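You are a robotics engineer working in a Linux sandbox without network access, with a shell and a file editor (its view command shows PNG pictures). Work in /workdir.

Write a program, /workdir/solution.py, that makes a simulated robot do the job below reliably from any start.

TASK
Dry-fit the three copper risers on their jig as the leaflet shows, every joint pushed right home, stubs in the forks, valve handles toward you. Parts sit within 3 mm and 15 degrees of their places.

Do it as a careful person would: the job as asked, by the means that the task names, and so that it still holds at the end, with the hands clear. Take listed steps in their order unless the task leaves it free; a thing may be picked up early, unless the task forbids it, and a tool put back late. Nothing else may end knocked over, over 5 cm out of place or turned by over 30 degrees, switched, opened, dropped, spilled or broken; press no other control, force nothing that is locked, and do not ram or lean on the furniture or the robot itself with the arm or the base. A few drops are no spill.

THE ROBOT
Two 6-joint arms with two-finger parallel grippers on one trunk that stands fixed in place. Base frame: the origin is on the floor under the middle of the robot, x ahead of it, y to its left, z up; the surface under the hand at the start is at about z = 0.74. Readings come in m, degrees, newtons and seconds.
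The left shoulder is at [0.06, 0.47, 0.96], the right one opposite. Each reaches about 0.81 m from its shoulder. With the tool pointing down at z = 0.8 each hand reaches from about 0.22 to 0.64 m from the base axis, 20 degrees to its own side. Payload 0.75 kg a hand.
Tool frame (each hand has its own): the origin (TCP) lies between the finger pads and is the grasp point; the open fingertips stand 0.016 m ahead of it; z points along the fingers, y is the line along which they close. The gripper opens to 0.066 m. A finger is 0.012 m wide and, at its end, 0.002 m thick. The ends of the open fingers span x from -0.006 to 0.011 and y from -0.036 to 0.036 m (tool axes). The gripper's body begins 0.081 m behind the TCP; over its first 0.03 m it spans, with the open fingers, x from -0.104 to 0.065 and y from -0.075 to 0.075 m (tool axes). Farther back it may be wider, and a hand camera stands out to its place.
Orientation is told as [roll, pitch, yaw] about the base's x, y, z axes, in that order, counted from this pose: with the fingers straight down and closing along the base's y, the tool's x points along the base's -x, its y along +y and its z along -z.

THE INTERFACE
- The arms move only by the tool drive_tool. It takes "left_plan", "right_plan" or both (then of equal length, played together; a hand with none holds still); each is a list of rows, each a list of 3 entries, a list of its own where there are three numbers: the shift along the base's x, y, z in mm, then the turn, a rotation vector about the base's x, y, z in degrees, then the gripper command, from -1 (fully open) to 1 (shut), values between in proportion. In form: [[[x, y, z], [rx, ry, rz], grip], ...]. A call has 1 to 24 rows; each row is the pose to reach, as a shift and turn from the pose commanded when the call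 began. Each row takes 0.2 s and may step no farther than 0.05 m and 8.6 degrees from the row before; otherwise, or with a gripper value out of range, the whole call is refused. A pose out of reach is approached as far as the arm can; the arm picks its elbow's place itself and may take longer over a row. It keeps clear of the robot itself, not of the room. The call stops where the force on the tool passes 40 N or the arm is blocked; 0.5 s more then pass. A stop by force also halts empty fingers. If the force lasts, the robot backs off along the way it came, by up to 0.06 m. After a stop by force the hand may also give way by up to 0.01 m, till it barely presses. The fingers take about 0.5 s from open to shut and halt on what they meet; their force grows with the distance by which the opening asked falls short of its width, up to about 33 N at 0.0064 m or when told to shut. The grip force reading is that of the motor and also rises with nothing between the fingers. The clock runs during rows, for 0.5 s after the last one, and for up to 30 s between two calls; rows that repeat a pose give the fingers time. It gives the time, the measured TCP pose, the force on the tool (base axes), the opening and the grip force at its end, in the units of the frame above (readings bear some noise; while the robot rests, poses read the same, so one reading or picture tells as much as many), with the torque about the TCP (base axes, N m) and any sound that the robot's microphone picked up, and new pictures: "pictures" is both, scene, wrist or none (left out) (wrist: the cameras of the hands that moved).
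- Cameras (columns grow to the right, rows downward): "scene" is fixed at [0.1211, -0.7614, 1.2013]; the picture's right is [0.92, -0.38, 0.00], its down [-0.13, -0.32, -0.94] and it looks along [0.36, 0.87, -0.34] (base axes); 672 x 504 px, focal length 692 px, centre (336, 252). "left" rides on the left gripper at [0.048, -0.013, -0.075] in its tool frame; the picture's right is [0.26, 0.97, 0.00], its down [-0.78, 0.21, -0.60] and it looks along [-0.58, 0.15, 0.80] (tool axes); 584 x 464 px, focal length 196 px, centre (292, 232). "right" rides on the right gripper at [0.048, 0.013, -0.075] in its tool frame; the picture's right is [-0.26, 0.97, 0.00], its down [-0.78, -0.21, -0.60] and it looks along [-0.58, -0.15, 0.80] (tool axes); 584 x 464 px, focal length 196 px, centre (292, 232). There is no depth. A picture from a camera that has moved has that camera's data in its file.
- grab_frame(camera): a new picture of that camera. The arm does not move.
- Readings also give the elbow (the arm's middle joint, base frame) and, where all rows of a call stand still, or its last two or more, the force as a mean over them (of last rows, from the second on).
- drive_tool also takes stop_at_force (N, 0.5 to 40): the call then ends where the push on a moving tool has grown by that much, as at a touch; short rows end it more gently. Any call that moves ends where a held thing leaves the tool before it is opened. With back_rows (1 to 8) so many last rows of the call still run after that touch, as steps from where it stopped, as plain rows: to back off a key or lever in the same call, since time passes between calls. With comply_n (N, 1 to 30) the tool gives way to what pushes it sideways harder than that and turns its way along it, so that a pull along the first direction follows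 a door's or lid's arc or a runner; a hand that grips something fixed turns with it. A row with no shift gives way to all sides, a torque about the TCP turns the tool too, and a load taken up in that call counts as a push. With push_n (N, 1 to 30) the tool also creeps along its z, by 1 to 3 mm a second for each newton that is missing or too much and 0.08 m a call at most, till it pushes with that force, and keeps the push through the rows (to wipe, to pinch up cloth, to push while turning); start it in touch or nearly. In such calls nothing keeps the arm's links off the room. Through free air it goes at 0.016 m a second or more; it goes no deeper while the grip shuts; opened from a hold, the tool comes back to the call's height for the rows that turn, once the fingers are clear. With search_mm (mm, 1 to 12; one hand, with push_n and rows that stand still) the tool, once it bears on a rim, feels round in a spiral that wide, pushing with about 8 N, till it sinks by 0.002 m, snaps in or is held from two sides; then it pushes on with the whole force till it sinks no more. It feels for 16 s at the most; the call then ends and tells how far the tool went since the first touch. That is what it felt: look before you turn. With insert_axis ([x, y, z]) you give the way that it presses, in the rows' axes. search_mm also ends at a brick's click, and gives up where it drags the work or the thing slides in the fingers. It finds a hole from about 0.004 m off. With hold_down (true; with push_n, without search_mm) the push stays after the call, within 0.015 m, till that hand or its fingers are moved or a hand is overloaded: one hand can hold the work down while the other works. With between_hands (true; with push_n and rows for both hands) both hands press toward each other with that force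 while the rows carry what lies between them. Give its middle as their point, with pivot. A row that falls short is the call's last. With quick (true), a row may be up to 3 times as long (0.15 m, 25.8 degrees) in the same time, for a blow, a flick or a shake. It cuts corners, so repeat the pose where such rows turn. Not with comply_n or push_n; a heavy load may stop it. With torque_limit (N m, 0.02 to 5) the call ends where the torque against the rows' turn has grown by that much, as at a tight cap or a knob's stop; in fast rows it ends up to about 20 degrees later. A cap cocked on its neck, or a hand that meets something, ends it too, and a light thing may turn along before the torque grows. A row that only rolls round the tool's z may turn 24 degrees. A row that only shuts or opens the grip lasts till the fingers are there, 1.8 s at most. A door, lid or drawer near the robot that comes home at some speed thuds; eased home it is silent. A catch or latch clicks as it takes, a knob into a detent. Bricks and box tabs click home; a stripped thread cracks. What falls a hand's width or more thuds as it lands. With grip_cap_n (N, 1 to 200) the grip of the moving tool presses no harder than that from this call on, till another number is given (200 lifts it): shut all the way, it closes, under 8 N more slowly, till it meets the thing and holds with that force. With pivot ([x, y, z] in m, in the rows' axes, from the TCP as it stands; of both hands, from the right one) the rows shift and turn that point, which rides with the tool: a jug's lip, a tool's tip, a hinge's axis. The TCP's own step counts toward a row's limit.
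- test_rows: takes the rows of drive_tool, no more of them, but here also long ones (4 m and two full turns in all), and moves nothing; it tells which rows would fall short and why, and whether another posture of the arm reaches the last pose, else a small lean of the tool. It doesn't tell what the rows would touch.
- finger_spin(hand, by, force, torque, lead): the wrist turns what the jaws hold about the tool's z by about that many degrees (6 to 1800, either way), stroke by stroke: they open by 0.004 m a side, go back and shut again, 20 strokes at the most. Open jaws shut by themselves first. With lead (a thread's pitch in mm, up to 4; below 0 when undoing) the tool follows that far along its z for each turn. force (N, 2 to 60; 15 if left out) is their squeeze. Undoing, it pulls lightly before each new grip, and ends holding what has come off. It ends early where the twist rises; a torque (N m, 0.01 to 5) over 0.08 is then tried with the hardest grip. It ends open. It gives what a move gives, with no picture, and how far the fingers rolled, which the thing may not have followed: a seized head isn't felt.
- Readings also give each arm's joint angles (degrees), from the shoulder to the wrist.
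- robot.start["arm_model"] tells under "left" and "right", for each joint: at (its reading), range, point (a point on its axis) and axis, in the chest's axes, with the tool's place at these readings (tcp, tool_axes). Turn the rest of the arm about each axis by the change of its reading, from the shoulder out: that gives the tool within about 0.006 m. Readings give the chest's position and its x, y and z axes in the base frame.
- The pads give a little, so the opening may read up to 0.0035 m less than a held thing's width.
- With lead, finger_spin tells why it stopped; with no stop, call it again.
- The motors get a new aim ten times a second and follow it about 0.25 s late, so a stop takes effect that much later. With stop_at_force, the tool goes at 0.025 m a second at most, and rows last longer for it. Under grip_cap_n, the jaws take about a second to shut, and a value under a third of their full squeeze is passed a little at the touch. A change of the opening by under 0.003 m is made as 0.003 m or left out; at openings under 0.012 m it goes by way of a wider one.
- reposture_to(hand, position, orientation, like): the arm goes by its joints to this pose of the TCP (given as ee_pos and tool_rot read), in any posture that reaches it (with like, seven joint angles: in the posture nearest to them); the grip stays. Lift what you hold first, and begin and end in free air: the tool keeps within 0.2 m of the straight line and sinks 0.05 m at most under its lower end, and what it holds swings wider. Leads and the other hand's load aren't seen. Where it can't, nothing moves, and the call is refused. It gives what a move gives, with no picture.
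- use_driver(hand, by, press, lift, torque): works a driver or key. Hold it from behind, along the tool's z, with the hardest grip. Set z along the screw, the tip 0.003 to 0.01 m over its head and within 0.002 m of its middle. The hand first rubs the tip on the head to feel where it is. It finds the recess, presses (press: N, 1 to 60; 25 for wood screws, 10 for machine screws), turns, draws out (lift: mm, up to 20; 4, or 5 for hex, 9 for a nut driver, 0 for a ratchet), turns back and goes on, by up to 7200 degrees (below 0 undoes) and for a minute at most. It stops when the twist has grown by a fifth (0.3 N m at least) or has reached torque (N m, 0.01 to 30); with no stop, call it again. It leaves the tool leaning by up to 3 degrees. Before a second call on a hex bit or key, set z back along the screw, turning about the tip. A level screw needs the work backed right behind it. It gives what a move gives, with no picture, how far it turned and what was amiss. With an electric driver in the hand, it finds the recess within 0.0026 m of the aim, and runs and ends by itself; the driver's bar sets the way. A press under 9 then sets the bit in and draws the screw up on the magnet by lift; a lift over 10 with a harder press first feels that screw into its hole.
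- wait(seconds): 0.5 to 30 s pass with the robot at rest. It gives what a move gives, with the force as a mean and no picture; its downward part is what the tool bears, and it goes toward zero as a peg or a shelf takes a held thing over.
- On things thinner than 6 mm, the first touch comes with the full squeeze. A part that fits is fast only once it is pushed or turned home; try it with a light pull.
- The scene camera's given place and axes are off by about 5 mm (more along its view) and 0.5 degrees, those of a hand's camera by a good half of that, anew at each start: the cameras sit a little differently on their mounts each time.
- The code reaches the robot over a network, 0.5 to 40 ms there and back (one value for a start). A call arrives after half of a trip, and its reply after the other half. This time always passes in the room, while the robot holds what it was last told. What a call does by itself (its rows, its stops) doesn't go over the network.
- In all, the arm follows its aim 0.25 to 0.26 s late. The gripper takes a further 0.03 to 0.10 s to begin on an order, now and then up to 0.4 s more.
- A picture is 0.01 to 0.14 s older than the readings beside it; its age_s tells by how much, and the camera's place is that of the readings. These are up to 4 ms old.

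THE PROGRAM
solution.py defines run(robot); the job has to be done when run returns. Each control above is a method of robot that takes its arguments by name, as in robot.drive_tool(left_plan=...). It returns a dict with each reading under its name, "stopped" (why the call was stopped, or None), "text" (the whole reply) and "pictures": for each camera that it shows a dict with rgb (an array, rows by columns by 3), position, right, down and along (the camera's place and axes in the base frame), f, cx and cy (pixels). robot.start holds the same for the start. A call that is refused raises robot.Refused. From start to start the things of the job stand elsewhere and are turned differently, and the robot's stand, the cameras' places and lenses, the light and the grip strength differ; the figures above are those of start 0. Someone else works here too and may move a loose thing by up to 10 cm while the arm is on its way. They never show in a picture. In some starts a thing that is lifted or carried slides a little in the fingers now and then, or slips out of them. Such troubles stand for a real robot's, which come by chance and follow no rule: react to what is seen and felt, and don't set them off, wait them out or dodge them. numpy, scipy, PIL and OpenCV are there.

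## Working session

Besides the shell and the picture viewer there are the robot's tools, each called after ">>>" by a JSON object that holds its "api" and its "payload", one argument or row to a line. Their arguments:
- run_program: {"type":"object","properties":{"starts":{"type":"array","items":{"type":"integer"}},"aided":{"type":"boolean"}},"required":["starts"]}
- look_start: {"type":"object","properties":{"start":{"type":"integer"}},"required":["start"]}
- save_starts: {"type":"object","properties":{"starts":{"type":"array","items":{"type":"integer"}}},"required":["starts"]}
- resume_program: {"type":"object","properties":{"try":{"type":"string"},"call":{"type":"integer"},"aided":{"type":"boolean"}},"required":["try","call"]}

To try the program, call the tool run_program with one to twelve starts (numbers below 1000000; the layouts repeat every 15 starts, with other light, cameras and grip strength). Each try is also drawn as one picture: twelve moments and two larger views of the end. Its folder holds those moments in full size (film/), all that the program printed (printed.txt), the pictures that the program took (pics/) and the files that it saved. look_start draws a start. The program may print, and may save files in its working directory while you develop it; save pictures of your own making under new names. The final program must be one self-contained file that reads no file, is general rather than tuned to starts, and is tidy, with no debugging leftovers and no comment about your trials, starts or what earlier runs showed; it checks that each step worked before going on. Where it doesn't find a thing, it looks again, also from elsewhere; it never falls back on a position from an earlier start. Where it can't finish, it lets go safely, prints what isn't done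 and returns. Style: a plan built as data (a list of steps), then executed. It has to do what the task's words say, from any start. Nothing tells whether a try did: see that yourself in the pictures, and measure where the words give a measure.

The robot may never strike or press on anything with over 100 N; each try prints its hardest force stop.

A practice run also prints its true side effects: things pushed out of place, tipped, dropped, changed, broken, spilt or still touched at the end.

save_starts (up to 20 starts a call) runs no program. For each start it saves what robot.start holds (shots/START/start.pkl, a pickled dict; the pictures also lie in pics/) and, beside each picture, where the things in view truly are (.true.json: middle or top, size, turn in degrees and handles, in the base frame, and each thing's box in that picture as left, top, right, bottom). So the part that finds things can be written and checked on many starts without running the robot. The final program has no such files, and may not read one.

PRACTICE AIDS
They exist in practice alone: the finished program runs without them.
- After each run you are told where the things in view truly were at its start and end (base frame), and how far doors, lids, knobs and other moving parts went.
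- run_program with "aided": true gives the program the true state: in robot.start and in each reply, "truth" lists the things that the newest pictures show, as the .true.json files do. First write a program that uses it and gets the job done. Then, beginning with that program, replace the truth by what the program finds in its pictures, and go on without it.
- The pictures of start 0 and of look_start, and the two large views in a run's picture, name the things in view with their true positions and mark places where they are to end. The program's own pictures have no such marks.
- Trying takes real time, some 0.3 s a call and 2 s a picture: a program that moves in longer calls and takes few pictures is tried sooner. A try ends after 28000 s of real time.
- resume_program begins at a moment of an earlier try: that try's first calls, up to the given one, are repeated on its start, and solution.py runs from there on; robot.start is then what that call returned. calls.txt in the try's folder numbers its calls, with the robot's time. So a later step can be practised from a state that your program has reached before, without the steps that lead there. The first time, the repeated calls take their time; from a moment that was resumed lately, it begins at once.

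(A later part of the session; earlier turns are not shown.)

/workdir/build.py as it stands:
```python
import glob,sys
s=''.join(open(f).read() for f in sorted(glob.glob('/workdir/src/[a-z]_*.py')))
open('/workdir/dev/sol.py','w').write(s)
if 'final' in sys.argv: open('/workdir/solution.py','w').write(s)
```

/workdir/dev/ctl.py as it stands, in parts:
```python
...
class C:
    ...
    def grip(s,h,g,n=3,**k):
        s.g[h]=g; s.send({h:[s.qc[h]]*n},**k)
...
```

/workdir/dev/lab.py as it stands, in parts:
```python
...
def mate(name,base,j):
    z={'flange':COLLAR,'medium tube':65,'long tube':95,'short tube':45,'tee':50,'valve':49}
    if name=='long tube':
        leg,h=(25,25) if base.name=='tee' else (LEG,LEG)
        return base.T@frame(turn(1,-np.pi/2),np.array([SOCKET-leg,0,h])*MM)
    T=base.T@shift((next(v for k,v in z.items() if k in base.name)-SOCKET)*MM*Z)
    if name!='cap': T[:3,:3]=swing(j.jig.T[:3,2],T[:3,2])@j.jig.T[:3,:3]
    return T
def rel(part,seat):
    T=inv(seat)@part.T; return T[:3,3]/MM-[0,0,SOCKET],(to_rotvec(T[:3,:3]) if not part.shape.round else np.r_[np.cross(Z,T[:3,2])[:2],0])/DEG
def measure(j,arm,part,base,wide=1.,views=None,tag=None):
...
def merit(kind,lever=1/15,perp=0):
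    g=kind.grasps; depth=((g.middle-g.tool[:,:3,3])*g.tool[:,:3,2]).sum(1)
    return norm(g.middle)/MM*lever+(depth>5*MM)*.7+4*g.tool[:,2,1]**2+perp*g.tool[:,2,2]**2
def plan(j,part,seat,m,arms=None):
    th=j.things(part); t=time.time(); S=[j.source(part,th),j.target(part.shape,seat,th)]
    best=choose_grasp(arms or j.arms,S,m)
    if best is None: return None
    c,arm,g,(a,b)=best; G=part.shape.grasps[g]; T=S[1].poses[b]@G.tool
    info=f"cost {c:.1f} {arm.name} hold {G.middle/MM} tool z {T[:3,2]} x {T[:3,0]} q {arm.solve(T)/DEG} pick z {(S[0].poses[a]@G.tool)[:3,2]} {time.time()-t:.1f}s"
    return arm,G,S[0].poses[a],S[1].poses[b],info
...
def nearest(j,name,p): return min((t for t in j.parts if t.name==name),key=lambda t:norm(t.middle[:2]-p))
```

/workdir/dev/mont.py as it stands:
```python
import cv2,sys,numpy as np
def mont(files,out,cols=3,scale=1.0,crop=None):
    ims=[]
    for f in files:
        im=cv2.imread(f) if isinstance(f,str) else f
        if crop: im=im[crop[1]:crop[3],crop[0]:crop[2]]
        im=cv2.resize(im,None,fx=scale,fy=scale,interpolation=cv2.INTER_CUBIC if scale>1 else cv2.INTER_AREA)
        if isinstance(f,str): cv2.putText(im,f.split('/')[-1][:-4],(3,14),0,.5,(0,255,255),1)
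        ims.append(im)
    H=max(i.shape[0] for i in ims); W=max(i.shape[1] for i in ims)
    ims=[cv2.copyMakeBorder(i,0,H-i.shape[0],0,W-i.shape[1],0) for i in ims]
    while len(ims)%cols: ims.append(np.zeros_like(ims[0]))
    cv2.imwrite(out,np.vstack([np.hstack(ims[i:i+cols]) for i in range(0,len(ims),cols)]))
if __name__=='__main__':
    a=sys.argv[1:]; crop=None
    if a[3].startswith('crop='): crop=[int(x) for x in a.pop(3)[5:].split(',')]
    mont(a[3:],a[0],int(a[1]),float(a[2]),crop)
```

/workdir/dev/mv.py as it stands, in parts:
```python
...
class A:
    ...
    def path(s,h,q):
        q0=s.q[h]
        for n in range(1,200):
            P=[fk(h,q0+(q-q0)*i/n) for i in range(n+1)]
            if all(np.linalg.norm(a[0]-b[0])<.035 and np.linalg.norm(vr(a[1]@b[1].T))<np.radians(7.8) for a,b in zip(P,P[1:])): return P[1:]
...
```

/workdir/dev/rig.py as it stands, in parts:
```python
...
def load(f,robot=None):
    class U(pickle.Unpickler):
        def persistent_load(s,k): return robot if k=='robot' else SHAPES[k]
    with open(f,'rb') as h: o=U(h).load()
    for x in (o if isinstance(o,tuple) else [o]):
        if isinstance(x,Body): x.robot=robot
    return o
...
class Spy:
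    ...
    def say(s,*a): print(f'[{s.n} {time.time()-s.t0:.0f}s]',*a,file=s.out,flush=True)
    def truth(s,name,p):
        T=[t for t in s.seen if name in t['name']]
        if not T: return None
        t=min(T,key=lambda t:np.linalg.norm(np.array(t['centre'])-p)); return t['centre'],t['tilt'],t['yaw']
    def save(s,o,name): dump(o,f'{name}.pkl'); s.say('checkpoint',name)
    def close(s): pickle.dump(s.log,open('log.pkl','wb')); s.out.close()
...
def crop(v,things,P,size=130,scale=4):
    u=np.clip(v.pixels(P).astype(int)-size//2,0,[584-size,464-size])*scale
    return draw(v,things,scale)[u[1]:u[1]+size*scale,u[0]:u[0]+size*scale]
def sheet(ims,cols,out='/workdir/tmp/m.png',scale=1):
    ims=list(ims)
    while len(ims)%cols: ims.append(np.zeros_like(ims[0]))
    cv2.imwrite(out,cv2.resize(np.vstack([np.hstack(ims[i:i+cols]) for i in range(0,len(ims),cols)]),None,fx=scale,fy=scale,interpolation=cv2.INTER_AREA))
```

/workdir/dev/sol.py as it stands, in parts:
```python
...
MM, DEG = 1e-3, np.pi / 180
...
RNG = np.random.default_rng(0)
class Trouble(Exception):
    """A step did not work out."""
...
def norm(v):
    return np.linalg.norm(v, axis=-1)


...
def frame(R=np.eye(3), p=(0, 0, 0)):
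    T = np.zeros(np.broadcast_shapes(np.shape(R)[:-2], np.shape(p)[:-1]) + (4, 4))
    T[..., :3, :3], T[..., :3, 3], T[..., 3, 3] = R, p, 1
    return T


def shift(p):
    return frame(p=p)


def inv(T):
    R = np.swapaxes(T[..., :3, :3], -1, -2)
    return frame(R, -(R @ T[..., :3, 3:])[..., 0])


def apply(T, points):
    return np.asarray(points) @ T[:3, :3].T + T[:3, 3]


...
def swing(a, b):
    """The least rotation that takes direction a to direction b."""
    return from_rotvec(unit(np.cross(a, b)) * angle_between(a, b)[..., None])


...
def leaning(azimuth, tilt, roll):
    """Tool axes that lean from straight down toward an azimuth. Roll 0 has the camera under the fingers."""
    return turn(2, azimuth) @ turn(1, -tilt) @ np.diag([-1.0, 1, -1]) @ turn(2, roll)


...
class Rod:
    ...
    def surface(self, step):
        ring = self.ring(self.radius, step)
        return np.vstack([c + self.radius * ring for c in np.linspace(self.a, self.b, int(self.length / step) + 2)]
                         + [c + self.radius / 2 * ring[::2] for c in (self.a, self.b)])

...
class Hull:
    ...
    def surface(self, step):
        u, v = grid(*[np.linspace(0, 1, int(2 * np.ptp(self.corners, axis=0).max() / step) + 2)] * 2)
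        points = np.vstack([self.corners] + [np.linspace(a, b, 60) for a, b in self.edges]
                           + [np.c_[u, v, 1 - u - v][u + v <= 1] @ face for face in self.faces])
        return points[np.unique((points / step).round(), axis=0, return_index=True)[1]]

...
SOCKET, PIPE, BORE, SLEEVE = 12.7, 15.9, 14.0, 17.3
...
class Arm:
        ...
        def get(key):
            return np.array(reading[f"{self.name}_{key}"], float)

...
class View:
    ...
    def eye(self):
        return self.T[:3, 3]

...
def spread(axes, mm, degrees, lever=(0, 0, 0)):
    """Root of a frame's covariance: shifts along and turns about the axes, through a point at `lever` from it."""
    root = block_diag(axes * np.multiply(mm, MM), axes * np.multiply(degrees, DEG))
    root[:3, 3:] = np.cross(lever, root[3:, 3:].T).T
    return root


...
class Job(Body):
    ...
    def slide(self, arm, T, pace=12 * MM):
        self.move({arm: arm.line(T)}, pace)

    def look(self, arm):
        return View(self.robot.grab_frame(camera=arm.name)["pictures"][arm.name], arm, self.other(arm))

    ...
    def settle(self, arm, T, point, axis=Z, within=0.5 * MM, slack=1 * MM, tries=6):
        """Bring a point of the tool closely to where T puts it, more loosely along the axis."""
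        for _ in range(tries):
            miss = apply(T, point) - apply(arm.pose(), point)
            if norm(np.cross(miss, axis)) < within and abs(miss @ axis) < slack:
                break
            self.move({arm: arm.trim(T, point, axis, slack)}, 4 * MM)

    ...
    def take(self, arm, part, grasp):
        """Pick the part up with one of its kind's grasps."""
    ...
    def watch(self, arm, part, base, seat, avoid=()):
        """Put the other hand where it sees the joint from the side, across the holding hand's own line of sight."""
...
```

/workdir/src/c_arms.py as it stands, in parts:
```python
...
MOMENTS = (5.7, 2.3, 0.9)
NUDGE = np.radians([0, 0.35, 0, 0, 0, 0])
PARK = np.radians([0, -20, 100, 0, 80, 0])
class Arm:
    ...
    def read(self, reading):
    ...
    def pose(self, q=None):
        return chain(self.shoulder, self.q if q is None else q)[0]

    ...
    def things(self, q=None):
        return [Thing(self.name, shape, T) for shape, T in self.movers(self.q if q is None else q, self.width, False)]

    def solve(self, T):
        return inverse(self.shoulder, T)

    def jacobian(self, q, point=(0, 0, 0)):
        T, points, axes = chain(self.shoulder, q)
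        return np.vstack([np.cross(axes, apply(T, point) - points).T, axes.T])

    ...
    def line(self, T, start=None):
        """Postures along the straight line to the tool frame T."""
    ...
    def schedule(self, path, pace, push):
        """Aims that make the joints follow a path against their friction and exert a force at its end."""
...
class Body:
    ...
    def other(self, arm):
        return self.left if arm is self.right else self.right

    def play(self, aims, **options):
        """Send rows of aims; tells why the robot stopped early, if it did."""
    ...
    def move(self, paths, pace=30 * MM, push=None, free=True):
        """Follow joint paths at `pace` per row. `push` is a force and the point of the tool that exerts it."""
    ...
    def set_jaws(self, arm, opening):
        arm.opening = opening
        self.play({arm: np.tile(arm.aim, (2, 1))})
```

>>> {"api": "resume_program", "payload": {
  "try": "017_start6",
  "call": 73
}}

```text
start 6: the program ran to its end; ended at 256 s after 105 calls; force stops 0; side effects: rs medium3 is still touched; picture: runs/018_start6/film.png
truly, at the start (base frame, m): medium cut tube middle [0.408, 0.172, 0.778], turned 90.0 degrees; medium cut tube middle [0.456, 0.218, 0.778], turned 90.0 degrees; medium cut tube middle [0.504, 0.172, 0.778], turned 90.0 degrees; bright copper tee middle [0.29, 0.131, 0.749], turned -154.0 degrees; bright copper tee middle [0.291, -0.084, 0.749], turned 169.0 degrees; bright copper elbow middle [0.38, -0.019, 0.749], turned 176.0 degrees; long cut tube middle [0.538, -0.19, 0.754], turned 0.0 degrees; bright end cap middle [0.546, 0.14, 0.747], turned 58.0 degrees; long cut tube middle [0.49, -0.19, 0.754], turned 0.0 degrees; bright end cap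 middle [0.433, -0.026, 0.747], turned 80.0 degrees; long cut tube middle [0.442, -0.19, 0.754], turned 0.0 degrees; bright end cap middle [0.425, 0.062, 0.747], turned 7.0 degrees; short cut tube middle [0.306, 0.251, 0.762], turned 70.0 degrees; short cut tube middle [0.437, 0.276, 0.762], turned -10.0 degrees; red-handled ball valve middle [0.385, -0.103, 0.765], turned -90.0 degrees; water hammer arrester middle [0.363, 0.21, 0.78], turned 49.0 degrees
truly, at the end (base frame, m): medium cut tube middle [0.408, 0.172, 0.778], turned 90.0 degrees; medium cut tube middle [0.456, 0.218, 0.778], turned 90.0 degrees; medium cut tube middle [0.544, 0.084, 0.836], turned 117.0 degrees; bright copper tee middle [0.29, 0.131, 0.749], turned -154.0 degrees; bright copper tee middle [0.291, -0.084, 0.749], turned 169.0 degrees; bright copper elbow middle [0.38, -0.019, 0.749], turned 176.0 degrees; long cut tube middle [0.538, -0.19, 0.754], turned 0.0 degrees; bright end cap middle [0.546, 0.14, 0.747], turned 58.0 degrees; long cut tube middle [0.49, -0.19, 0.754], turned 0.0 degrees; bright end cap middle [0.433, -0.026, 0.747], turned 80.0 degrees; long cut tube middle [0.442, -0.19, 0.754], turned 0.0 degrees; bright end cap middle [0.425, 0.062, 0.747], turned 7.0 degrees; short cut tube middle [0.306, 0.251, 0.762], turned 70.0 degrees; short cut tube middle [0.437, 0.276, 0.762], turned -10.0 degrees; red-handled ball valve middle [0.385, -0.103, 0.765], turned -90.0 degrees; water hammer arrester middle [0.363, 0.21, 0.78], turned 49.0 degrees
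```

```bash
cd /workdir; cat runs/018_start6/exp.txt
```

```text
[9 9s] zero 
 [[ 0.   -0.01 -0.01 -0.01 -0.01 -0.01 -0.02 -0.02]
 [-0.   -0.18 -0.19 -0.2  -0.29 -0.33 -0.34 -0.34]
 [-0.    0.38  0.38  0.4   0.37  0.36  0.38  0.39]
 [ 0.    0.4   0.4   0.39  0.41  0.46  0.46  0.43]
 [-0.   -0.34 -0.35 -0.32 -0.33 -0.34 -0.4  -0.41]]
[17 19s] zero5 
 [[ 0.01  0.   -0.01 -0.01 -0.02 -0.02 -0.03 -0.01]
 [-0.05 -0.09 -0.09 -0.16 -0.19 -0.19 -0.25 -0.26]
 [ 0.02  0.02  0.08  0.08  0.09  0.05  0.06  0.06]
 [ 0.07  0.06  0.03  0.05  0.06  0.03  0.06  0.07]
 [ 0.02  0.01 -0.02 -0.03 -0.   -0.   -0.02 -0.02]]
[25 28s] nudge 
 [[-0.02 -0.01  0.    0.02 -0.01 -0.    0.01  0.01]
 [ 0.71  0.72  0.69  0.61  0.48  0.59  0.69  0.61]
 [-0.54 -0.49 -0.55 -0.36  0.02 -0.4  -0.38 -0.47]
 [-0.6  -0.6  -0.33 -0.36 -0.51 -0.51 -0.15 -0.23]
 [ 0.73  0.59  0.52  0.51  0.21  0.39  0.4   0.49]]
[29 30s] zero 
 [[-0.   -0.   -0.01 -0.  ]
 [ 0.02  0.02 -0.   -0.06]
 [-0.    0.01 -0.02 -0.01]
 [-0.05 -0.08 -0.06 -0.04]
 [-0.   -0.    0.03  0.03]]
[37 40s] roll 
 [[-0.02  0.   -0.    0.01  0.01  0.    0.02  0.  ]
 [-0.06 -0.03  0.    0.02  0.02  0.02  0.02  0.02]
 [ 0.01  0.21  0.21  0.2   0.1   0.31  0.21  0.29]
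 [-0.14 -0.15 -0.05 -0.03 -0.06 -0.01  0.16  0.03]
 [-0.2  -0.33 -0.29 -0.31 -0.11 -0.41 -0.8  -0.49]]
[41 43s] zero 
 [[ 0.01  0.    0.01  0.01]
 [ 0.01  0.03  0.03  0.03]
 [-0.02 -0.02 -0.02 -0.02]
 [ 0.   -0.01 -0.   -0.  ]
 [ 0.06  0.06  0.06  0.06]]
[49 51s] tiny 
 [[-0.    0.    0.    0.01  0.02  0.02  0.02  0.03]
 [ 0.01  0.    0.    0.02  0.03  0.02  0.03  0.01]
 [ 0.01  0.01  0.01  0.02 -0.04 -0.04 -0.03 -0.04]
 [ 0.04  0.04  0.04  0.06  0.06  0.06  0.03  0.05]
 [ 0.03  0.03  0.03  0.03  0.05  0.05  0.04  0.14]]
[63 62s] q4 stair 
 [[ 0.   -0.   -0.   -0.01 -0.02 -0.02 -0.02 -0.02 -0.02 -0.01 -0.01 -0.02 -0.02  0.  ]
 [ 0.   -0.06 -0.02 -0.05 -0.34 -0.43 -0.44 -0.44 -0.44 -0.24 -0.24 -0.24 -0.24 -0.25]
 [ 0.    0.01  0.    0.   -0.04 -0.03 -0.03 -0.03 -0.03 -0.11 -0.11 -0.12 -0.12 -0.11]
 [ 0.   -0.02 -0.04 -0.16  0.87  0.94  0.95  0.84  0.84  0.57  0.57  0.86  0.86  1.37]
 [ 0.   -0.01 -0.01 -0.01 -0.02 -0.03 -0.03 -0.04 -0.04  0.09  0.09  0.1   0.1   0.1 ]]
[77 72s] q5 stair 
 [[-0.01 -0.01  0.   -0.01 -0.   -0.01 -0.01 -0.02 -0.01 -0.01 -0.01 -0.01 -0.01 -0.  ]
 [-0.01 -0.01 -0.02 -0.08 -0.09 -0.21 -0.26 -0.28 -0.26 -0.22 -0.17 -0.2  -0.2  -0.21]
 [ 0.11  0.11  0.07  0.08  0.08  0.19  0.19  0.17  0.1   0.08  0.09  0.1   0.1   0.1 ]
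 [-0.01 -0.01 -0.01  0.01  0.01  0.48  0.51 -0.12 -0.12 -0.11  0.12  0.2   0.2   0.19]
 [ 0.   -0.    0.01 -0.   -0.    0.   -0.01  0.47  0.56  0.57  0.71  0.74  0.74  0.73]]
[91 83s] q3 stair 
 [[-0.    0.01  0.01 -0.01 -0.01 -0.02 -0.02 -0.   -0.01 -0.01 -0.01 -0.   -0.01 -0.  ]
 [ 0.01  0.02  0.02  0.06  0.05  0.1   0.11 -0.22 -0.27 -0.27 -0.28 -0.02  0.02  0.04]
 [-0.01 -0.03 -0.03  0.2   0.25  0.25  0.29  0.91  0.98  0.97  0.97  1.14  1.19  1.19]
 [-0.03 -0.03 -0.03 -0.38 -0.39 -0.41 -0.41  0.39  0.38  0.42  0.42 -0.48 -0.48 -0.48]
 [ 0.18  0.24  0.24  0.35  0.34  0.34  0.34  0.36  0.33  0.33  0.33  0.32  0.36  0.36]]
[105 94s] q1 stair 
 [[ 0.   -0.   -0.   -0.   -0.   -0.01 -0.01  0.   -0.    0.    0.01  0.    0.    0.  ]
 [ 0.    0.01  0.02  0.02  0.02 -0.31 -0.38 -0.41 -0.43 -0.44 -0.48 -0.51 -0.53 -0.53]
 [ 0.    0.    0.01  0.01  0.08  0.26  0.28  0.28  0.28  0.28  0.27  0.26  0.27  0.27]
 [ 0.    0.   -0.1  -0.1   0.19  0.8   0.84  0.88  0.87  0.87  0.88  0.89  0.67  0.67]
 [ 0.    0.    0.    0.    0.07  0.06  0.09  0.09  0.09  0.09  0.07  0.07  0.07  0.07]]
```

```bash
cd /workdir; python3 - <<'E'
s=open('src/c_arms.py').read()
s=s.replace("NUDGE = np.radians([0, 0.35, 0, 0, 0, 0])","NUDGE = np.radians([0, 0, 0, 0, 0, 2.0])")
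open('src/c_arms.py','w').write(s)
E
python3 build.py; cat >> dev/lab.py <<'E'
def where(arm,seat):
    T=inv(seat)@arm.pose()@arm.grip; return np.r_[T[:3,3]/MM-[0,0,SOCKET],np.cross(Z,T[:3,2])[:2]/DEG]
def stir(arm,q,tip,axis,radii,per=6):
    "joint offsets that stir the tip sideways"
    B=np.linalg.svd(axis[None])[2][1:]; J=arm.jacobian(q,tip)
    ease=np.array([.25,0,0,1,1,1]); A=np.vstack([B@J[:3],.3*axis@J[:3],.02*J[3:]])*ease
    M=ease[:,None]*np.linalg.solve(A.T@A+.015**2*np.eye(6),A.T)[:,:2]
    t=np.arange(len(radii))*2*np.pi/per+RNG.uniform(0,7)
    d=(np.c_[np.cos(t),np.sin(t)]*np.array(radii)[:,None])@M.T
    v=np.diff(np.vstack([0*d[:1],d]),axis=0)
    return d+np.clip(v*3,-arm.friction,arm.friction)*(ease>0)
def refresh(j,arm,part,base,seat,wide=.3,tag=None):
    S,V=measure(j,arm,part,base,wide,tag=tag)
    return frame(swing(seat[:3,2],S[:3,2])@seat[:3,:3],S[:3,3])
E
cat > solution.py <<'E'
import sys; sys.path.insert(0,'/workdir/dev')
from lab import *
def run(robot):
    s=Spy(robot); j,arm,part,base,seat=load('/workdir/runs/017_start6/hover.pkl',s)
    try:
        ax=seat[:3,2]
        for k,(r,a) in enumerate([(0,0)]*4+[(.8,a) for a in (0,90,180,270)]+[(1.6,a) for a in (45,135,225,315)]):
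            off=r*MM*np.array([np.cos(a*DEG),np.sin(a*DEG),0]); tip=arm.grip[:3,3]
            goal=shift(15*MM*ax+off)@seat@inv(arm.grip)
            j.settle(arm,goal,tip,ax,.4*MM,1*MM,3)
            s.say('trial',k,off/MM,'hover',where(arm,seat))
            q=arm.solve(shift(-6.5*MM*ax)@arm.pose())
            aims,_=arm.schedule(q[None],2*MM,(0*ax,tip))
            j.play({arm:aims}); w=where(arm,seat); s.say('   peck',w,s.last['left_wrist_force'])
            if w[2]>-1.5:
                d=stir(arm,q,tip,ax,np.r_[np.linspace(.5,2.5,16),2,1.2,.6,0]*MM)
                j.play({arm:arm.aim+d}); w=where(arm,seat); s.say('   stir',w,s.last['left_wrist_force'])
                if k==0: s.say(d.T/DEG)
            j.move({arm:arm.line(shift((2.5-w[2])*MM*ax)@arm.pose())},3*MM,free=False)
            if k%2: seat=refresh(j,arm,part,base,seat)
    finally: s.close()
E
```

```text
(no output)
```

>>> {"api": "resume_program", "payload": {
  "try": "017_start6",
  "call": 73
}}

```text
start 6: the program ran to its end; ended at 334 s after 71 calls; force stops 0; side effects: rs medium3 is still touched; picture: runs/019_start6/film.png
truly, at the start (base frame, m): medium cut tube middle [0.408, 0.172, 0.778], turned 90.0 degrees; medium cut tube middle [0.456, 0.218, 0.778], turned 90.0 degrees; medium cut tube middle [0.504, 0.172, 0.778], turned 90.0 degrees; bright copper tee middle [0.29, 0.131, 0.749], turned -154.0 degrees; bright copper tee middle [0.291, -0.084, 0.749], turned 169.0 degrees; bright copper elbow middle [0.38, -0.019, 0.749], turned 176.0 degrees; long cut tube middle [0.538, -0.19, 0.754], turned 0.0 degrees; bright end cap middle [0.546, 0.14, 0.747], turned 58.0 degrees; long cut tube middle [0.49, -0.19, 0.754], turned 0.0 degrees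; bright end cap middle [0.433, -0.026, 0.747], turned 80.0 degrees; long cut tube middle [0.442, -0.19, 0.754], turned 0.0 degrees; bright end cap middle [0.425, 0.062, 0.747], turned 7.0 degrees; short cut tube middle [0.306, 0.251, 0.762], turned 70.0 degrees; short cut tube middle [0.437, 0.276, 0.762], turned -10.0 degrees; red-handled ball valve middle [0.385, -0.103, 0.765], turned -90.0 degrees; water hammer arrester middle [0.363, 0.21, 0.78], turned 49.0 degrees
truly, at the end (base frame, m): medium cut tube middle [0.408, 0.172, 0.778], turned 90.0 degrees; medium cut tube middle [0.456, 0.218, 0.778], turned 90.0 degrees; medium cut tube middle [0.548, 0.077, 0.816], turned 119.0 degrees; bright copper tee middle [0.29, 0.131, 0.749], turned -154.0 degrees; bright copper tee middle [0.291, -0.084, 0.749], turned 169.0 degrees; bright copper elbow middle [0.38, -0.019, 0.749], turned 176.0 degrees; long cut tube middle [0.538, -0.19, 0.754], turned 0.0 degrees; bright end cap middle [0.546, 0.14, 0.747], turned 58.0 degrees; long cut tube middle [0.49, -0.19, 0.754], turned 0.0 degrees; bright end cap middle [0.433, -0.026, 0.747], turned 80.0 degrees; long cut tube middle [0.442, -0.19, 0.754], turned 0.0 degrees; bright end cap middle [0.425, 0.062, 0.747], turned 7.0 degrees; short cut tube middle [0.306, 0.251, 0.762], turned 70.0 degrees; short cut tube middle [0.437, 0.276, 0.762], turned -10.0 degrees; red-handled ball valve middle [0.385, -0.103, 0.765], turned -90.0 degrees; water hammer arrester middle [0.363, 0.21, 0.78], turned 49.0 degrees
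```

```bash
cd /workdir; cut -c1-150 runs/019_start6/exp.txt
```

```text
[3 6s] trial 0 [0. 0. 0.] hover [ 0.29 -0.36  2.35  0.47 -0.32]
[4 8s]    peck [ 0.38  0.27 -2.83  0.69 -0.42] [1.8, 0.5, 3.3]
[6 13s] trial 1 [0. 0. 0.] hover [-0.33 -0.15  3.1   0.66 -0.16]
[7 15s]    peck [ 0.23  0.5  -2.49  0.92 -0.29] [-0.3, 0.0, 2.9]
[10 20s]   measure None [ 0.75 -0.11  0.69] [-0.4  -0.75  0.  ] share [0.57 0.75] sd [0.14 0.18 0.15] base moved [ 0.14  0.33 -0.2 ] cam [0.13 0.1  0.
[13 27s] trial 2 [0. 0. 0.] hover [ 0.01  0.45  2.07  0.68 -0.29]
[14 29s]    peck [-0.13  0.2  -4.52  0.62 -0.32] [-4.6, 2.6, 3.2]
[15 33s] trial 3 [0. 0. 0.] hover [ 0.16 -0.08  1.75  0.63 -0.31]
[16 35s]    peck [ 0.44  0.56 -3.02  0.75 -0.34] [-0.6, -0.7, 2.4]
[19 41s]   measure None [ 0.28 -0.21 -0.24] [ 0.67 -0.14  0.  ] share [0.7  0.77] sd [0.17 0.23 0.14] base moved [-0.05 -0.15  0.12] cam [ 0.12 -0.07 
[22 49s] trial 4 [0.8 0.  0. ] hover [-0.18  1.56  2.11  0.46 -0.23]
[23 51s]    peck [ 1.13  1.7   0.08  0.54 -0.64] [-0.1, 1.2, 5.8]
[24 56s]    stir [-0.59 -0.18 -9.43  0.24  0.05] [-4.7, 1.6, 0.1]
[28 68s] trial 5 [0.  0.8 0. ] hover [-1.12  0.29  1.54  0.4  -0.02]
[29 70s]    peck [-0.11  0.5  -0.46  0.59 -0.34] [-1.3, 1.7, 5.4]
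[30 75s]    stir [-1.78 -0.32 -5.65  0.28 -0.1 ] [-2.9, 0.9, 1.6]
[33 80s]   measure None [ 0.14 -0.04  3.72] [-2.67 -1.21  0.  ] share [0.74 0.74] sd [0.14 0.19 0.14] base moved [-0.1  -0.13  0.11] cam [ 0.   -0.32 
[36 90s] trial 6 [-0.8  0.   0. ] hover [ 0.01 -1.07  1.6  -0.28 -0.34]
[37 93s]    peck [-0.11  0.24 -3.63  0.07 -0.36] [-1.3, 0.5, 1.7]
[41 105s] trial 7 [-0.  -0.8  0. ] hover [0.89 1.55 3.92 0.47 0.16]
[42 108s]    peck [1.43 2.71 1.23 0.76 0.01] [0.5, 1.1, 4.0]
[43 112s]    stir [ 3.12  3.92  1.11  1.02 -0.51] [0.1, -0.6, 5.9]
[46 116s]   measure None [ 3.68 -3.21  2.8 ] [-0.36 -0.67  0.  ] share [0.72 0.75] sd [0.15 0.19 0.14] base moved [ 0.01  0.03 -0.06] cam [0.03 0.03 0
[49 124s] trial 8 [1.13 1.13 0.  ] hover [-0.87  1.45  3.96 -0.19  0.09]
[50 125s]    peck [-0.01  0.31 -2.92 -0.24  0.06] [-1.8, 1.7, 2.1]
[52 130s] trial 9 [-1.13  1.13  0.  ] hover [-1.39 -1.16  1.5  -1.05  0.54]
[53 132s]    peck [ 0.33 -0.93  0.32 -1.02  0.02] [-8.7, 4.1, 5.5]
[54 137s]    stir [ 0.2   0.32 -4.28 -0.63  0.17] [1.2, -0.6, 1.4]
[57 142s]   measure None [ 0.75 -0.73  3.19] [0.35 0.79 0.  ] share [0.74 0.75] sd [0.15 0.18 0.14] base moved [ 0.04 -0.01  0.02] cam [ 0.04 -0.15  0
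[60 150s] trial 10 [-1.13 -1.13  0.  ] hover [ 1.19 -1.82  3.15 -0.53 -0.49]
[61 153s]    peck [ 0.89 -0.23 -0.01 -0.17 -0.63] [2.7, -0.9, 3.9]
[62 157s]    stir [-1.79 -0.81 -4.22 -0.64 -0.5 ] [-7.8, 5.0, 1.7]
[66 167s] trial 11 [ 1.13 -1.13  0.  ] hover [1.03 0.95 4.97 0.11 0.18]
[67 170s]    peck [0.82 2.06 1.09 0.62 0.18] [-4.2, 2.7, 2.6]
[68 174s]    stir [ 2.31  2.03  0.91  0.55 -0.24] [-3.6, 1.2, 4.5]
[71 178s]   measure None [ 3.71 -4.28  4.29] [-1.95 -1.85  0.  ] share [0.7  0.74] sd [0.15 0.19 0.14] base moved [ 0.01  0.15 -0.1 ] cam [0.02 0.14 0
```

```bash
cd /workdir; cat >> dev/lab.py <<'E'
def align(j,arm,part,base,seat,wide=1,tag=None):
    for k in range(4):
        seat=refresh(j,arm,part,base,seat,wide if k==0 else .3,tag and f'{tag}{k}'); ax=seat[:3,2]; w=where(arm,seat)
        j.settle(arm,shift(15*MM*ax)@seat@inv(arm.grip),arm.grip[:3,3],ax,.45*MM,1.2*MM,4)
        if norm(w[:2])<2.5: break
    j.robot.say('hover',where(arm,seat)); return seat
def shove(j,arm,seat,depth,force,radii=()):
    ax=seat[:3,2]; tip=arm.grip[:3,3]; w=where(arm,seat)
    q=arm.solve(shift(-(depth+w[2])*MM*ax)@arm.pose())
    aims,_=arm.schedule(q[None],2*MM,(-force*ax,tip))
    if len(radii): aims=np.vstack([aims,aims[-1]+stir(arm,q,tip,ax,np.array(radii)*MM)])
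    stop=j.play({arm:np.vstack([aims,aims[-1:]])}); w=where(arm,seat); j.robot.say('   shove',depth,force,len(radii),w,j.robot.last[arm.name+'_wrist_force'],arm.width,stop)
    return w[2]
def relax(j,arm):
    j.play({arm:np.linspace(arm.aim,arm.counted-arm.sag(arm.counted),5)[1:]})
def enter(j,arm,part,base,seat,tag=None):
    for k in range(4):
        seat=align(j,arm,part,base,seat,1 if k==0 else .6,tag if k==0 else None)
        z=shove(j,arm,seat,2.5,1)
        if z>-2: z=shove(j,arm,seat,1,2.5,np.r_[np.linspace(.5,2.2,13),1.6,.8,0])
        if z<-2: return seat
        j.move({arm:arm.line(shift((3-z)*MM*seat[:3,2])@arm.pose())},3*MM,free=False)
    raise Trouble('no entry')
def release(j,arm):
    part=arm.held; arm.held=None; j.set_jaws(arm,min(OPEN,arm.width+GAPE+2*MM)); j.slide(arm,arm.pose()@shift(-BACK_OFF*Z))
def bring(j,part,base,m=None,arms=None):
    s=j.robot; seat=mate(part.name,base,j)
    arm,G,src,seat,info=plan(j,part,seat,merit(part.shape) if m is None else m,arms); s.say(part.name,info)
    o=j.other(arm); j.go(o,PARK)
    part.T=src; v,share=j.take(arm,part,G); s.say('taken',share,arm.width)
    j.watch(arm,part,base,seat); s.say('watch')
    ax=seat[:3,2]; tool=seat@inv(arm.grip)
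    j.go(arm,arm.solve(shift(27*MM*ax)@tool)); j.slide(arm,shift(17*MM*ax)@tool,6*MM)
    return arm,seat
E
cat > solution.py <<'E'
import sys; sys.path.insert(0,'/workdir/dev')
from lab import *
def run(robot):
    s=Spy(robot); j,arm,part,base,seat=load('/workdir/runs/017_start6/hover.pkl',s)
    try:
        seat=enter(j,arm,part,base,seat)
        for f in (2,4,6,8,10,13,16): shove(j,arm,seat,min(12.7,3-where(arm,seat)[2]),f,[.6,.8,.8,.8,.6,0])
        relax(j,arm); seat=refresh(j,arm,part,base,seat,1,'home'); s.say(s.truth('medium',part.middle))
        for f in (-2,-4,-6): shove(j,arm,seat,-where(arm,seat)[2]-1,f)
        relax(j,arm); seat=refresh(j,arm,part,base,seat,1); s.say(s.truth('medium',part.middle))
        shove(j,arm,seat,12.7,14,[.6,.8,.8,.8,.6,0]); relax(j,arm)
        release(j,arm); measure(j,arm,part,base,1,tag='free'); s.say(s.truth('medium',part.middle))
        s.save(j,'one')
        base=part; part=nearest(j,'tee',[.29,.131])
        arm,seat=bring(j,part,base)
        seat=align(j,arm,part,base,seat,1,'tee')
        s.save((j,arm,part,base,seat),'hover')
    finally: s.close()
E
```

```text
(no output)
```

>>> {"api": "resume_program", "payload": {
  "try": "017_start6",
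  "call": 73,
  "aided": true
}}

```text
start 6: the program crashed; ended at 255 s after 44 calls; force stops 0; side effects: rs tee1 is still touched; picture: runs/020_start6/film.png
truly, at the start (base frame, m): medium cut tube middle [0.408, 0.172, 0.778], turned 90.0 degrees; medium cut tube middle [0.456, 0.218, 0.778], turned 90.0 degrees; medium cut tube middle [0.504, 0.172, 0.778], turned 90.0 degrees; bright copper tee middle [0.29, 0.131, 0.749], turned -154.0 degrees; bright copper tee middle [0.291, -0.084, 0.749], turned 169.0 degrees; bright copper elbow middle [0.38, -0.019, 0.749], turned 176.0 degrees; long cut tube middle [0.538, -0.19, 0.754], turned 0.0 degrees; bright end cap middle [0.546, 0.14, 0.747], turned 58.0 degrees; long cut tube middle [0.49, -0.19, 0.754], turned 0.0 degrees; bright end cap middle [0.433, -0.026, 0.747], turned 80.0 degrees; long cut tube middle [0.442, -0.19, 0.754], turned 0.0 degrees; bright end cap middle [0.425, 0.062, 0.747], turned 7.0 degrees; short cut tube middle [0.306, 0.251, 0.762], turned 70.0 degrees; short cut tube middle [0.437, 0.276, 0.762], turned -10.0 degrees; red-handled ball valve middle [0.385, -0.103, 0.765], turned -90.0 degrees; water hammer arrester middle [0.363, 0.21, 0.78], turned 49.0 degrees
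truly, at the end (base frame, m): medium cut tube middle [0.408, 0.172, 0.778], turned 90.0 degrees; medium cut tube middle [0.456, 0.218, 0.778], turned 90.0 degrees; medium cut tube middle [0.545, 0.08, 0.8], turned 118.0 degrees; bright copper tee middle [0.29, 0.13, 0.793], turned -117.0 degrees; bright copper tee middle [0.291, -0.084, 0.749], turned 169.0 degrees; bright copper elbow middle [0.38, -0.019, 0.749], turned 176.0 degrees; long cut tube middle [0.538, -0.19, 0.754], turned 0.0 degrees; bright end cap middle [0.546, 0.14, 0.747], turned 58.0 degrees; long cut tube middle [0.49, -0.19, 0.754], turned 0.0 degrees; bright end cap middle [0.433, -0.026, 0.747], turned 80.0 degrees; long cut tube middle [0.442, -0.19, 0.754], turned 0.0 degrees; short cut tube middle [0.306, 0.251, 0.762], turned 70.0 degrees; short cut tube middle [0.437, 0.276, 0.762], turned -10.0 degrees; red-handled ball valve middle [0.385, -0.103, 0.765], turned -90.0 degrees; water hammer arrester middle [0.363, 0.21, 0.78], turned 49.0 degrees; blue-handled ball valve middle [0.283, 0.051, 0.765], turned -115.0 degrees
Traceback (most recent call last):
  File "solution.py", line 15, in run
    arm,seat=bring(j,part,base)
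             ~~~~~^^^^^^^^^^^^^
  File "/workdir/dev/lab.py", line 91, in bring
    j.watch(arm,part,base,seat); s.say('watch')
    ~~~~~~~^^^^^^^^^^^^^^^^^^^^
  File "/workdir/dev/sol.py", line 1080, in watch
    self.go(observer, q)
    ~~~~~~~^^^^^^^^^^^^^
  File "/workdir/dev/sol.py", line 1006, in go
    self.move({arm: route(arm, q, self.obstacles(arm))})
                    ~~~~~^^^^^^^^^^^^^^^^^^^^^^^^^^^^^
  File "/workdir/dev/sol.py", line 897, in route
    raise Trouble(f"the {arm.name} arm finds no clear way")
sol.Trouble: the right arm finds no clear way
```

```bash
cd /workdir; cut -c1-170 runs/020_start6/exp.txt
```

```text
[2 2s]   measure None [1.68 0.18 4.25] [-1.2  -1.18  0.  ] share [0.48 0.75] sd [0.16 0.21 0.17] base moved [0.04 0.04 0.06] cam [-0.08 -0.24  0.5 ]
[4 6s] hover [-0.33  0.13  1.15 -0.3  -0.31]
[5 7s]    shove 2.5 1 0 [-0.15  0.39 -1.36 -0.12 -0.36] [1.7, -2.1, 3.5] 0.0146 None
[6 13s]    shove 1 2.5 16 [-0.71  0.56 -1.11  0.11 -0.21] [8.0, -5.3, -2.2] 0.0146 None
[9 17s]   measure None [0.55 1.19 2.68] [-0.45 -0.47  0.  ] share [0.75 0.75] sd [0.15 0.19 0.14] base moved [-0.12 -0.02  0.01] cam [-0.1  -0.18  0.34]
[13 29s] hover [-0.05 -0.18  2.49  0.31 -0.47]
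[14 31s]    shove 2.5 1 0 [-0.33  0.23 -2.76  0.52 -0.43] [-1.5, 0.5, 2.4] 0.0146 None
[15 34s]    shove 5.763789444689563 2 6 [-0.41  0.35 -8.83  0.87 -0.49] [1.6, 0.4, 1.3] 0.0146 None
[16 37s]    shove 11.828660275130964 4 6 [  0.03   0.41 -11.9    1.21  -0.65] [-6.8, 2.7, 6.3] 0.0146 None
[17 39s]    shove 12.7 6 6 [  0.66   0.85 -12.17   1.41  -0.82] [-1.8, 1.2, 8.2] 0.0146 None
[18 42s]    shove 12.7 8 6 [  0.8    1.31 -12.23   1.57  -0.9 ] [-5.1, 4.5, 10.8] 0.0146 None
[19 44s]    shove 12.7 10 6 [  1.04   1.54 -12.36   1.72  -1.19] [-0.3, 0.8, 13.0] 0.0146 None
[20 48s]    shove 12.7 13 6 [  0.89   1.55 -13.6    1.85  -1.13] [-5.1, 2.5, 15.3] 0.0146 None
[21 51s]    shove 12.7 16 6 [  0.18   1.27 -13.46   2.19  -0.7 ] [4.7, -4.2, 8.0] 0.0146 None
[24 54s]   measure home [  0.47  -0.52 -11.96] [-0.49 -1.32  0.  ] share [0.6  0.76] sd [0.23 0.33 0.14] base moved [-0.01 -0.13  0.1 ] cam [-0.18 -0.28  0.21]
[24 54s] ([0.545, 0.08, 0.801], 1, 118.0)
[25 57s]    shove 10.962223513787164 -2 0 [  0.66   0.17 -11.01   1.25  -0.64] [2.0, -1.4, -3.0] 0.0146 None
[26 58s]    shove 10.009830889045048 -4 0 [ 1.26  0.62 -8.52  1.48 -0.84] [7.7, -3.3, -5.3] 0.0146 None
[27 61s]    shove 7.520970846613167 -6 0 [ 5.57  3.98  3.98  2.37 -1.93] [4.2, -2.9, -3.5] 0.0146 None
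[30 63s]   measure None [ 4.55 -3.25  3.21] [-0.08 -2.35  0.  ] share [0.66 0.75] sd [0.16 0.23 0.15] base moved [ 0.18  0.25 -0.16] cam [-0.01 -0.22 -0.01]
[30 63s] ([0.549, 0.076, 0.815], 6, 119.0)
[31 69s]    shove 12.7 14 6 [  0.42   0.91 -19.11   1.89   0.51] [-7.0, 5.7, 15.9] 0.0146 None
[36 75s]   measure free [  0.93  -0.8  -15.42] [-0.73 -1.35  0.  ] share [0.46 0.75] sd [0.29 0.36 0.16] base moved [ 0.11  0.1  -0.25] cam [0.23 0.07 0.33]
[36 76s] ([0.545, 0.08, 0.8], 0, 118.0)
[36 76s] checkpoint one
[36 77s] tee cost 5.7 left hold [ 0.  0. 44.] tool z [ 0.01 -0.99 -0.16] x [ 0.03  0.16 -0.99] q [-20.75  54.48  74.59 -96.38  67.46 130.2 ] pick z [-0.07  0.16 -0.98] 0.
[44 98s] taken 0.723014753322374 0.0167
```

```bash
cd /workdir; cat > solution.py <<'E'
import sys; sys.path.insert(0,'/workdir/dev')
from lab import *
def run(robot):
    s=Spy(robot); j=load('/workdir/runs/020_start6/one.pkl',s)
    try:
        arm=j.left; base=j.flanges['hot']; part=nearest(j,'medium tube',[.545,.08]); 
        tool=arm.pose()@shift(BACK_OFF*Z)
        def gauge(tag):
            part.T=mate(part.name,base,j); V=[j.look(a) for a in j.arms]
            fit(V,[t for t in j.things() if t.name!='furniture'],{part:spread(np.eye(3),(.5,.5,2),1),base:spread(np.eye(3),.3,.2)})
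            s.say(tag,*rel(part,mate(part.name,base,j)),s.truth('medium',part.middle))
            sheet([crop(v,j.things(),part.middle,200,3) for v in V],2,tag+'.png')
        def pull(forces):
            j.set_jaws(arm,.03); j.slide(arm,shift(4*MM*Z)@tool); j.set_jaws(arm,0); arm.held=part; arm.grip=inv(arm.pose())@part.T; seat=part.T
            for f in forces:
                z=shove(j,arm,seat,-where(arm,seat)[2]-1,-f,[.5,.5,.5,.5,0])
                if z>-9: break
            relax(j,arm); release(j,arm)
        def stamp(force):
            top=apply(mate(part.name,base,j),65*MM*Z)
            R=leaning(-70*DEG,30*DEG,0); T=frame(R,top-R[:,2]*12*MM+3*MM*Z)
            j.slide(arm,shift(30*MM*Z)@arm.pose()); j.set_jaws(arm,.006); j.go(arm,arm.solve(shift(15*MM*Z)@T)); j.slide(arm,shift(4*MM*Z)@T,4*MM)
            for f in force:
                aims,_=arm.schedule(arm.solve(shift(-1*MM*Z)@arm.pose())[None],2*MM,(-f*Z,14*MM*Z))
                stop=j.play({arm:np.vstack([aims]+[aims[-1:]]*3)}); s.say('stamp',f,(apply(arm.pose(),16*MM*Z)-top)/MM,s.last['left_wrist_force'],stop)
            j.look(j.right); relax(j,arm); j.slide(arm,shift(20*MM*Z)@arm.pose()); j.set_jaws(arm,.03); j.go(arm,arm.solve(tool@shift(-BACK_OFF*Z)))
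        gauge('a'); pull((2,3,4,5,6,8,10)); gauge('b'); stamp((3,6,12,18,24,30)); gauge('c'); pull((2,3,4,5,6,8,10,12)); gauge('d')
    finally: s.close()
E
```

```text
(no output)
```

>>> {"api": "resume_program", "payload": {
  "try": "020_start6",
  "call": 109,
  "aided": true
}}

```text
start 6: the program ran to its end; ended at 301 s after 40 calls; force stops 0; side effects: none; picture: runs/021_start6/film.png
truly, at the start (base frame, m): medium cut tube middle [0.408, 0.172, 0.778], turned 90.0 degrees; medium cut tube middle [0.456, 0.218, 0.778], turned 90.0 degrees; medium cut tube middle [0.504, 0.172, 0.778], turned 90.0 degrees; bright copper tee middle [0.29, 0.131, 0.749], turned -154.0 degrees; bright copper tee middle [0.291, -0.084, 0.749], turned 169.0 degrees; bright copper elbow middle [0.38, -0.019, 0.749], turned 176.0 degrees; long cut tube middle [0.538, -0.19, 0.754], turned 0.0 degrees; bright end cap middle [0.546, 0.14, 0.747], turned 58.0 degrees; long cut tube middle [0.49, -0.19, 0.754], turned 0.0 degrees; bright end cap middle [0.433, -0.026, 0.747], turned 80.0 degrees; long cut tube middle [0.442, -0.19, 0.754], turned 0.0 degrees; bright end cap middle [0.425, 0.062, 0.747], turned 7.0 degrees; short cut tube middle [0.306, 0.251, 0.762], turned 70.0 degrees; short cut tube middle [0.437, 0.276, 0.762], turned -10.0 degrees; red-handled ball valve middle [0.385, -0.103, 0.765], turned -90.0 degrees; water hammer arrester middle [0.363, 0.21, 0.78], turned 49.0 degrees
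truly, at the end (base frame, m): medium cut tube middle [0.408, 0.172, 0.778], turned 90.0 degrees; medium cut tube middle [0.456, 0.218, 0.778], turned 90.0 degrees; medium cut tube middle [0.545, 0.08, 0.8], turned 118.0 degrees; bright copper tee middle [0.29, 0.131, 0.749], turned -154.0 degrees; bright copper tee middle [0.291, -0.084, 0.749], turned 169.0 degrees; bright copper elbow middle [0.38, -0.019, 0.749], turned 176.0 degrees; long cut tube middle [0.538, -0.19, 0.754], turned 0.0 degrees; bright end cap middle [0.546, 0.14, 0.747], turned 58.0 degrees; long cut tube middle [0.49, -0.19, 0.754], turned 0.0 degrees; bright end cap middle [0.433, -0.026, 0.747], turned 80.0 degrees; long cut tube middle [0.442, -0.19, 0.754], turned 0.0 degrees; bright end cap middle [0.425, 0.062, 0.747], turned 7.0 degrees; short cut tube middle [0.306, 0.251, 0.762], turned 70.0 degrees; short cut tube middle [0.437, 0.276, 0.762], turned -10.0 degrees; red-handled ball valve middle [0.385, -0.103, 0.765], turned -90.0 degrees; water hammer arrester middle [0.363, 0.21, 0.78], turned 49.0 degrees
```

```bash
cd /workdir; cut -c1-170 runs/021_start6/exp.txt; python3 dev/mont.py tmp/m.png 2 0.6 runs/021_start6/[abcd].png
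```

```text
[2 1s] a [  0.27  -0.41 -11.75] [-0.68  0.03  0.  ] ([0.545, 0.08, 0.8], 0, 118.0)
[6 8s]    shove 11.699999999999951 -2 5 [ -0.61  -0.43 -11.35   0.06  -0.12] [4.2, -1.6, -4.1] 0.0145 None
[7 11s]    shove 10.354889983840062 -3 5 [-0.37 -0.22 -9.83  0.06 -0.11] [3.9, -1.8, -4.6] 0.0145 None
[8 13s]    shove 8.831509411063896 -4 5 [-0.35 -0.68 -7.35  0.02 -0.04] [5.9, -3.8, -5.3] 0.0145 None
[13 20s] b [  0.17  -0.04 -11.79] [0.13 0.11 0.  ] ([0.545, 0.08, 0.8], 0, 119.0)
[18 31s] stamp 3 [ 3.59 -2.01  5.38] [-4.0, 3.0, 6.9] None
[19 32s] stamp 6 [ 4.19 -2.54  5.3 ] [-1.2, 2.2, 10.9] None
[20 34s] stamp 12 [ 5.17 -3.12  5.09] [-2.7, 2.2, 17.5] None
[21 35s] stamp 18 [ 5.69 -3.02  4.88] [-3.5, 3.6, 24.4] None
[22 37s] stamp 24 [ 6.25 -3.1   4.74] [-2.9, 3.1, 31.2] None
[23 40s] stamp 30 [ 5.72 -2.62  4.37] [-6.7, 5.1, 33.2] None
[30 49s] c [  0.16  -0.43 -11.7 ] [-0.78  0.15  0.  ] ([0.545, 0.08, 0.8], 0, 118.0)
[34 56s]    shove 11.7 -2 5 [ -0.4   -0.33 -10.05  -0.07   0.09] [0.0, -0.5, -4.3] 0.0141 None
[35 59s]    shove 9.046598401655105 -3 5 [-0.38 -0.85 -6.09 -0.24  0.24] [5.1, -3.9, -3.6] 0.0141 None
[40 65s] d [  0.03  -0.2  -11.71] [-0.21  0.3   0.  ] ([0.545, 0.08, 0.8], 0, 118.0)
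```

View /workdir/tmp/m.png

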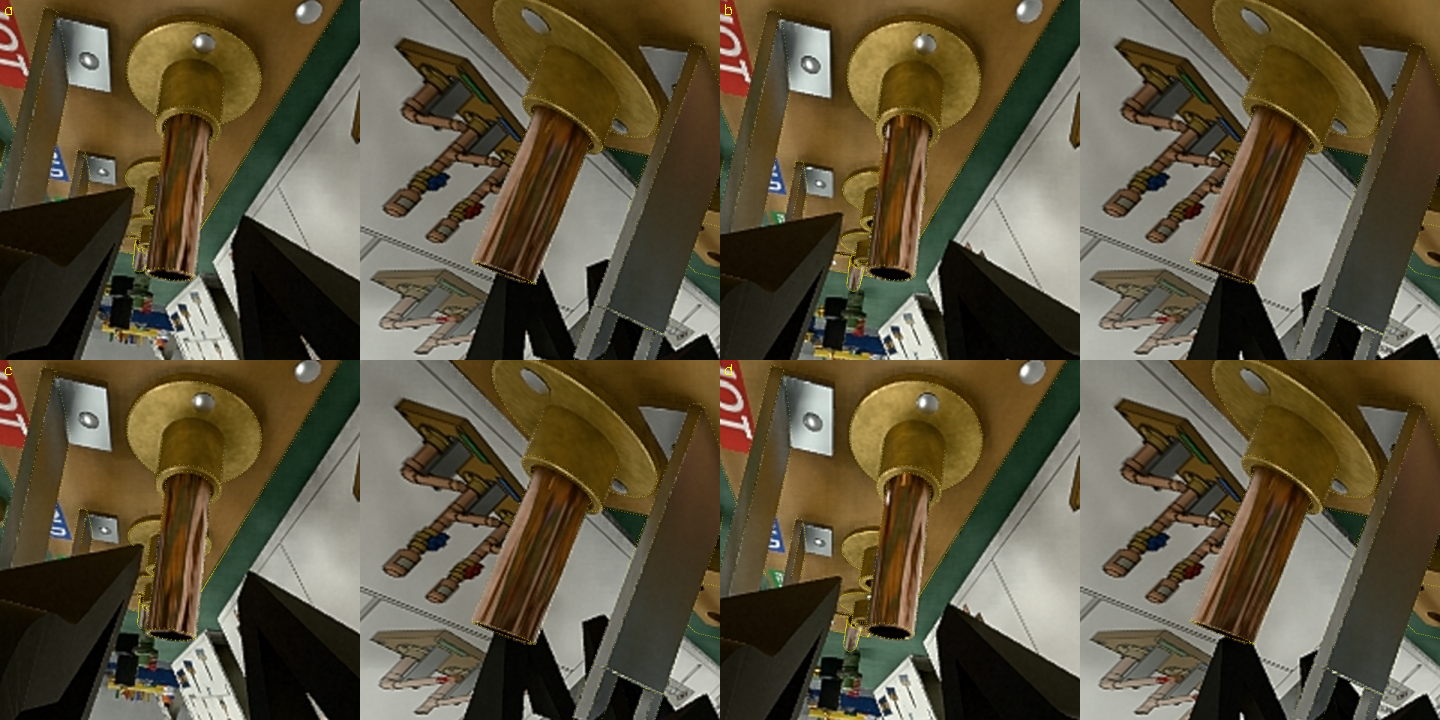

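```bash
cd /workdir; cat >> dev/lab.py <<'E'
class Ghost:
    "kinematic stand-in for the robot"
    def say(s,*a): print(*a)
def ghostly(j):
    j.robot=Ghost()
    def move(paths,pace=0,push=None,free=True):
        for a,p in paths.items():
            a.counted=np.atleast_2d(p)[-1]-a.offset
            if a.held: a.held.T=a.pose()@a.grip
    def jaws(a,o): a.opening=o; a.width=max(o,.016)
    j.move=move; j.set_jaws=jaws; j.look=lambda a:None
def scene(j,extra=(),out='/workdir/tmp/m.png',views=((0,1),(1,2),(0,2)),centre=None,span=.5):
    ims=[]; c=j.jig.T[:3,3]+[-.08,0,.1] if centre is None else centre
    for a,b in views:
        im=np.full((520,520,3),255,np.uint8)
        for t in j.things()+j.left.things()+j.right.things()+list(extra):
            P=apply(t.T,np.vstack([s.surface(.004 if norm(t.shape.half)<.15 else .02) for s in t.shape.solids]) if norm(t.shape.half)<.4 else np.vstack([np.linspace(*e,200) for s in t.shape.solids for e in s.edges]))-c
            u=(np.c_[P[:,a],-P[:,b]]/span*520+260).astype(int); u=u[((u>=0)&(u<520)).all(1)]
            im[u[:,1],u[:,0]]={'left':(200,0,0),'right':(0,0,200)}.get(t.name,(0,120,0) if t in j.parts else (150,150,150))
        ims.append(im)
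    sheet(ims,len(ims),out)
E
cat > tmp/w4.py <<'E'
import sys; sys.path.insert(0,'/workdir/dev')
from lab import *
import sol
j=load('runs/020_start6/one.pkl'); ghostly(j); sol.fit=lambda V,T,L,*a:{k:(1,0) for k in L}
base=nearest(j,'medium tube',[.545,.08]); base.T=mate(base.name,j.flanges['hot'],j); part=nearest(j,'tee',[.29,.131])
go=j.go
def g(a,q):
    t=time.time()
    try: go(a,q); print('route',a.name,q/DEG,time.time()-t)
    except Trouble: print('FAIL',a.name,q/DEG,time.time()-t); scene(j,a.things(q),span=.7); raise
j.go=g
for k in range(4):
    T0=part.T; st=[(a.counted,a.width) for a in j.arms]
    arm,seat=bring(j,part,base); scene(j,span=.7)
    arm.held=None; part.T=T0
    for a,(c,w) in zip(j.arms,st): a.counted,a.width=c,w
E
python3 tmp/w4.py 2>&1 | cut -c1-200 | tail -32
```

```text
tee cost 5.7 left hold [ 0.  0. 44.] tool z [ 0.01 -0.98 -0.17] x [ 0.    0.17 -0.98] q [-20.75  54.15  73.98 -95.22  67.09 127.56] pick z [-0.07  0.16 -0.98] 0.9s
route right [  0. -20. 100.   0.  80.   0.] 0.09370946884155273
route left [-56.18  36.14  88.71   1.69  65.2    6.04] 0.7365517616271973
taken 1 0.016
FAIL right [  61.73   57.43   62.4   -84.83   47.97 -145.18] 1.9538323879241943
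Traceback (most recent call last):
  File "/workdir/tmp/w4.py", line 14, in <module>
    arm,seat=bring(j,part,base); scene(j,span=.7)
             ~~~~~^^^^^^^^^^^^^
  File "/workdir/dev/lab.py", line 91, in bring
    j.watch(arm,part,base,seat); s.say('watch')
    ~~~~~~~^^^^^^^^^^^^^^^^^^^^
  File "/workdir/dev/sol.py", line 1080, in watch
    self.go(observer, q)
    ~~~~~~~^^^^^^^^^^^^^
  File "/workdir/tmp/w4.py", line 9, in g
    try: go(a,q); print('route',a.name,q/DEG,time.time()-t)
         ~~^^^^^
  File "/workdir/dev/sol.py", line 1006, in go
    self.move({arm: route(arm, q, self.obstacles(arm))})
                    ~~~~~^^^^^^^^^^^^^^^^^^^^^^^^^^^^^
  File "/workdir/dev/sol.py", line 897, in route
    raise Trouble(f"the {arm.name} arm finds no clear way")
sol.Trouble: the right arm finds no clear way
```

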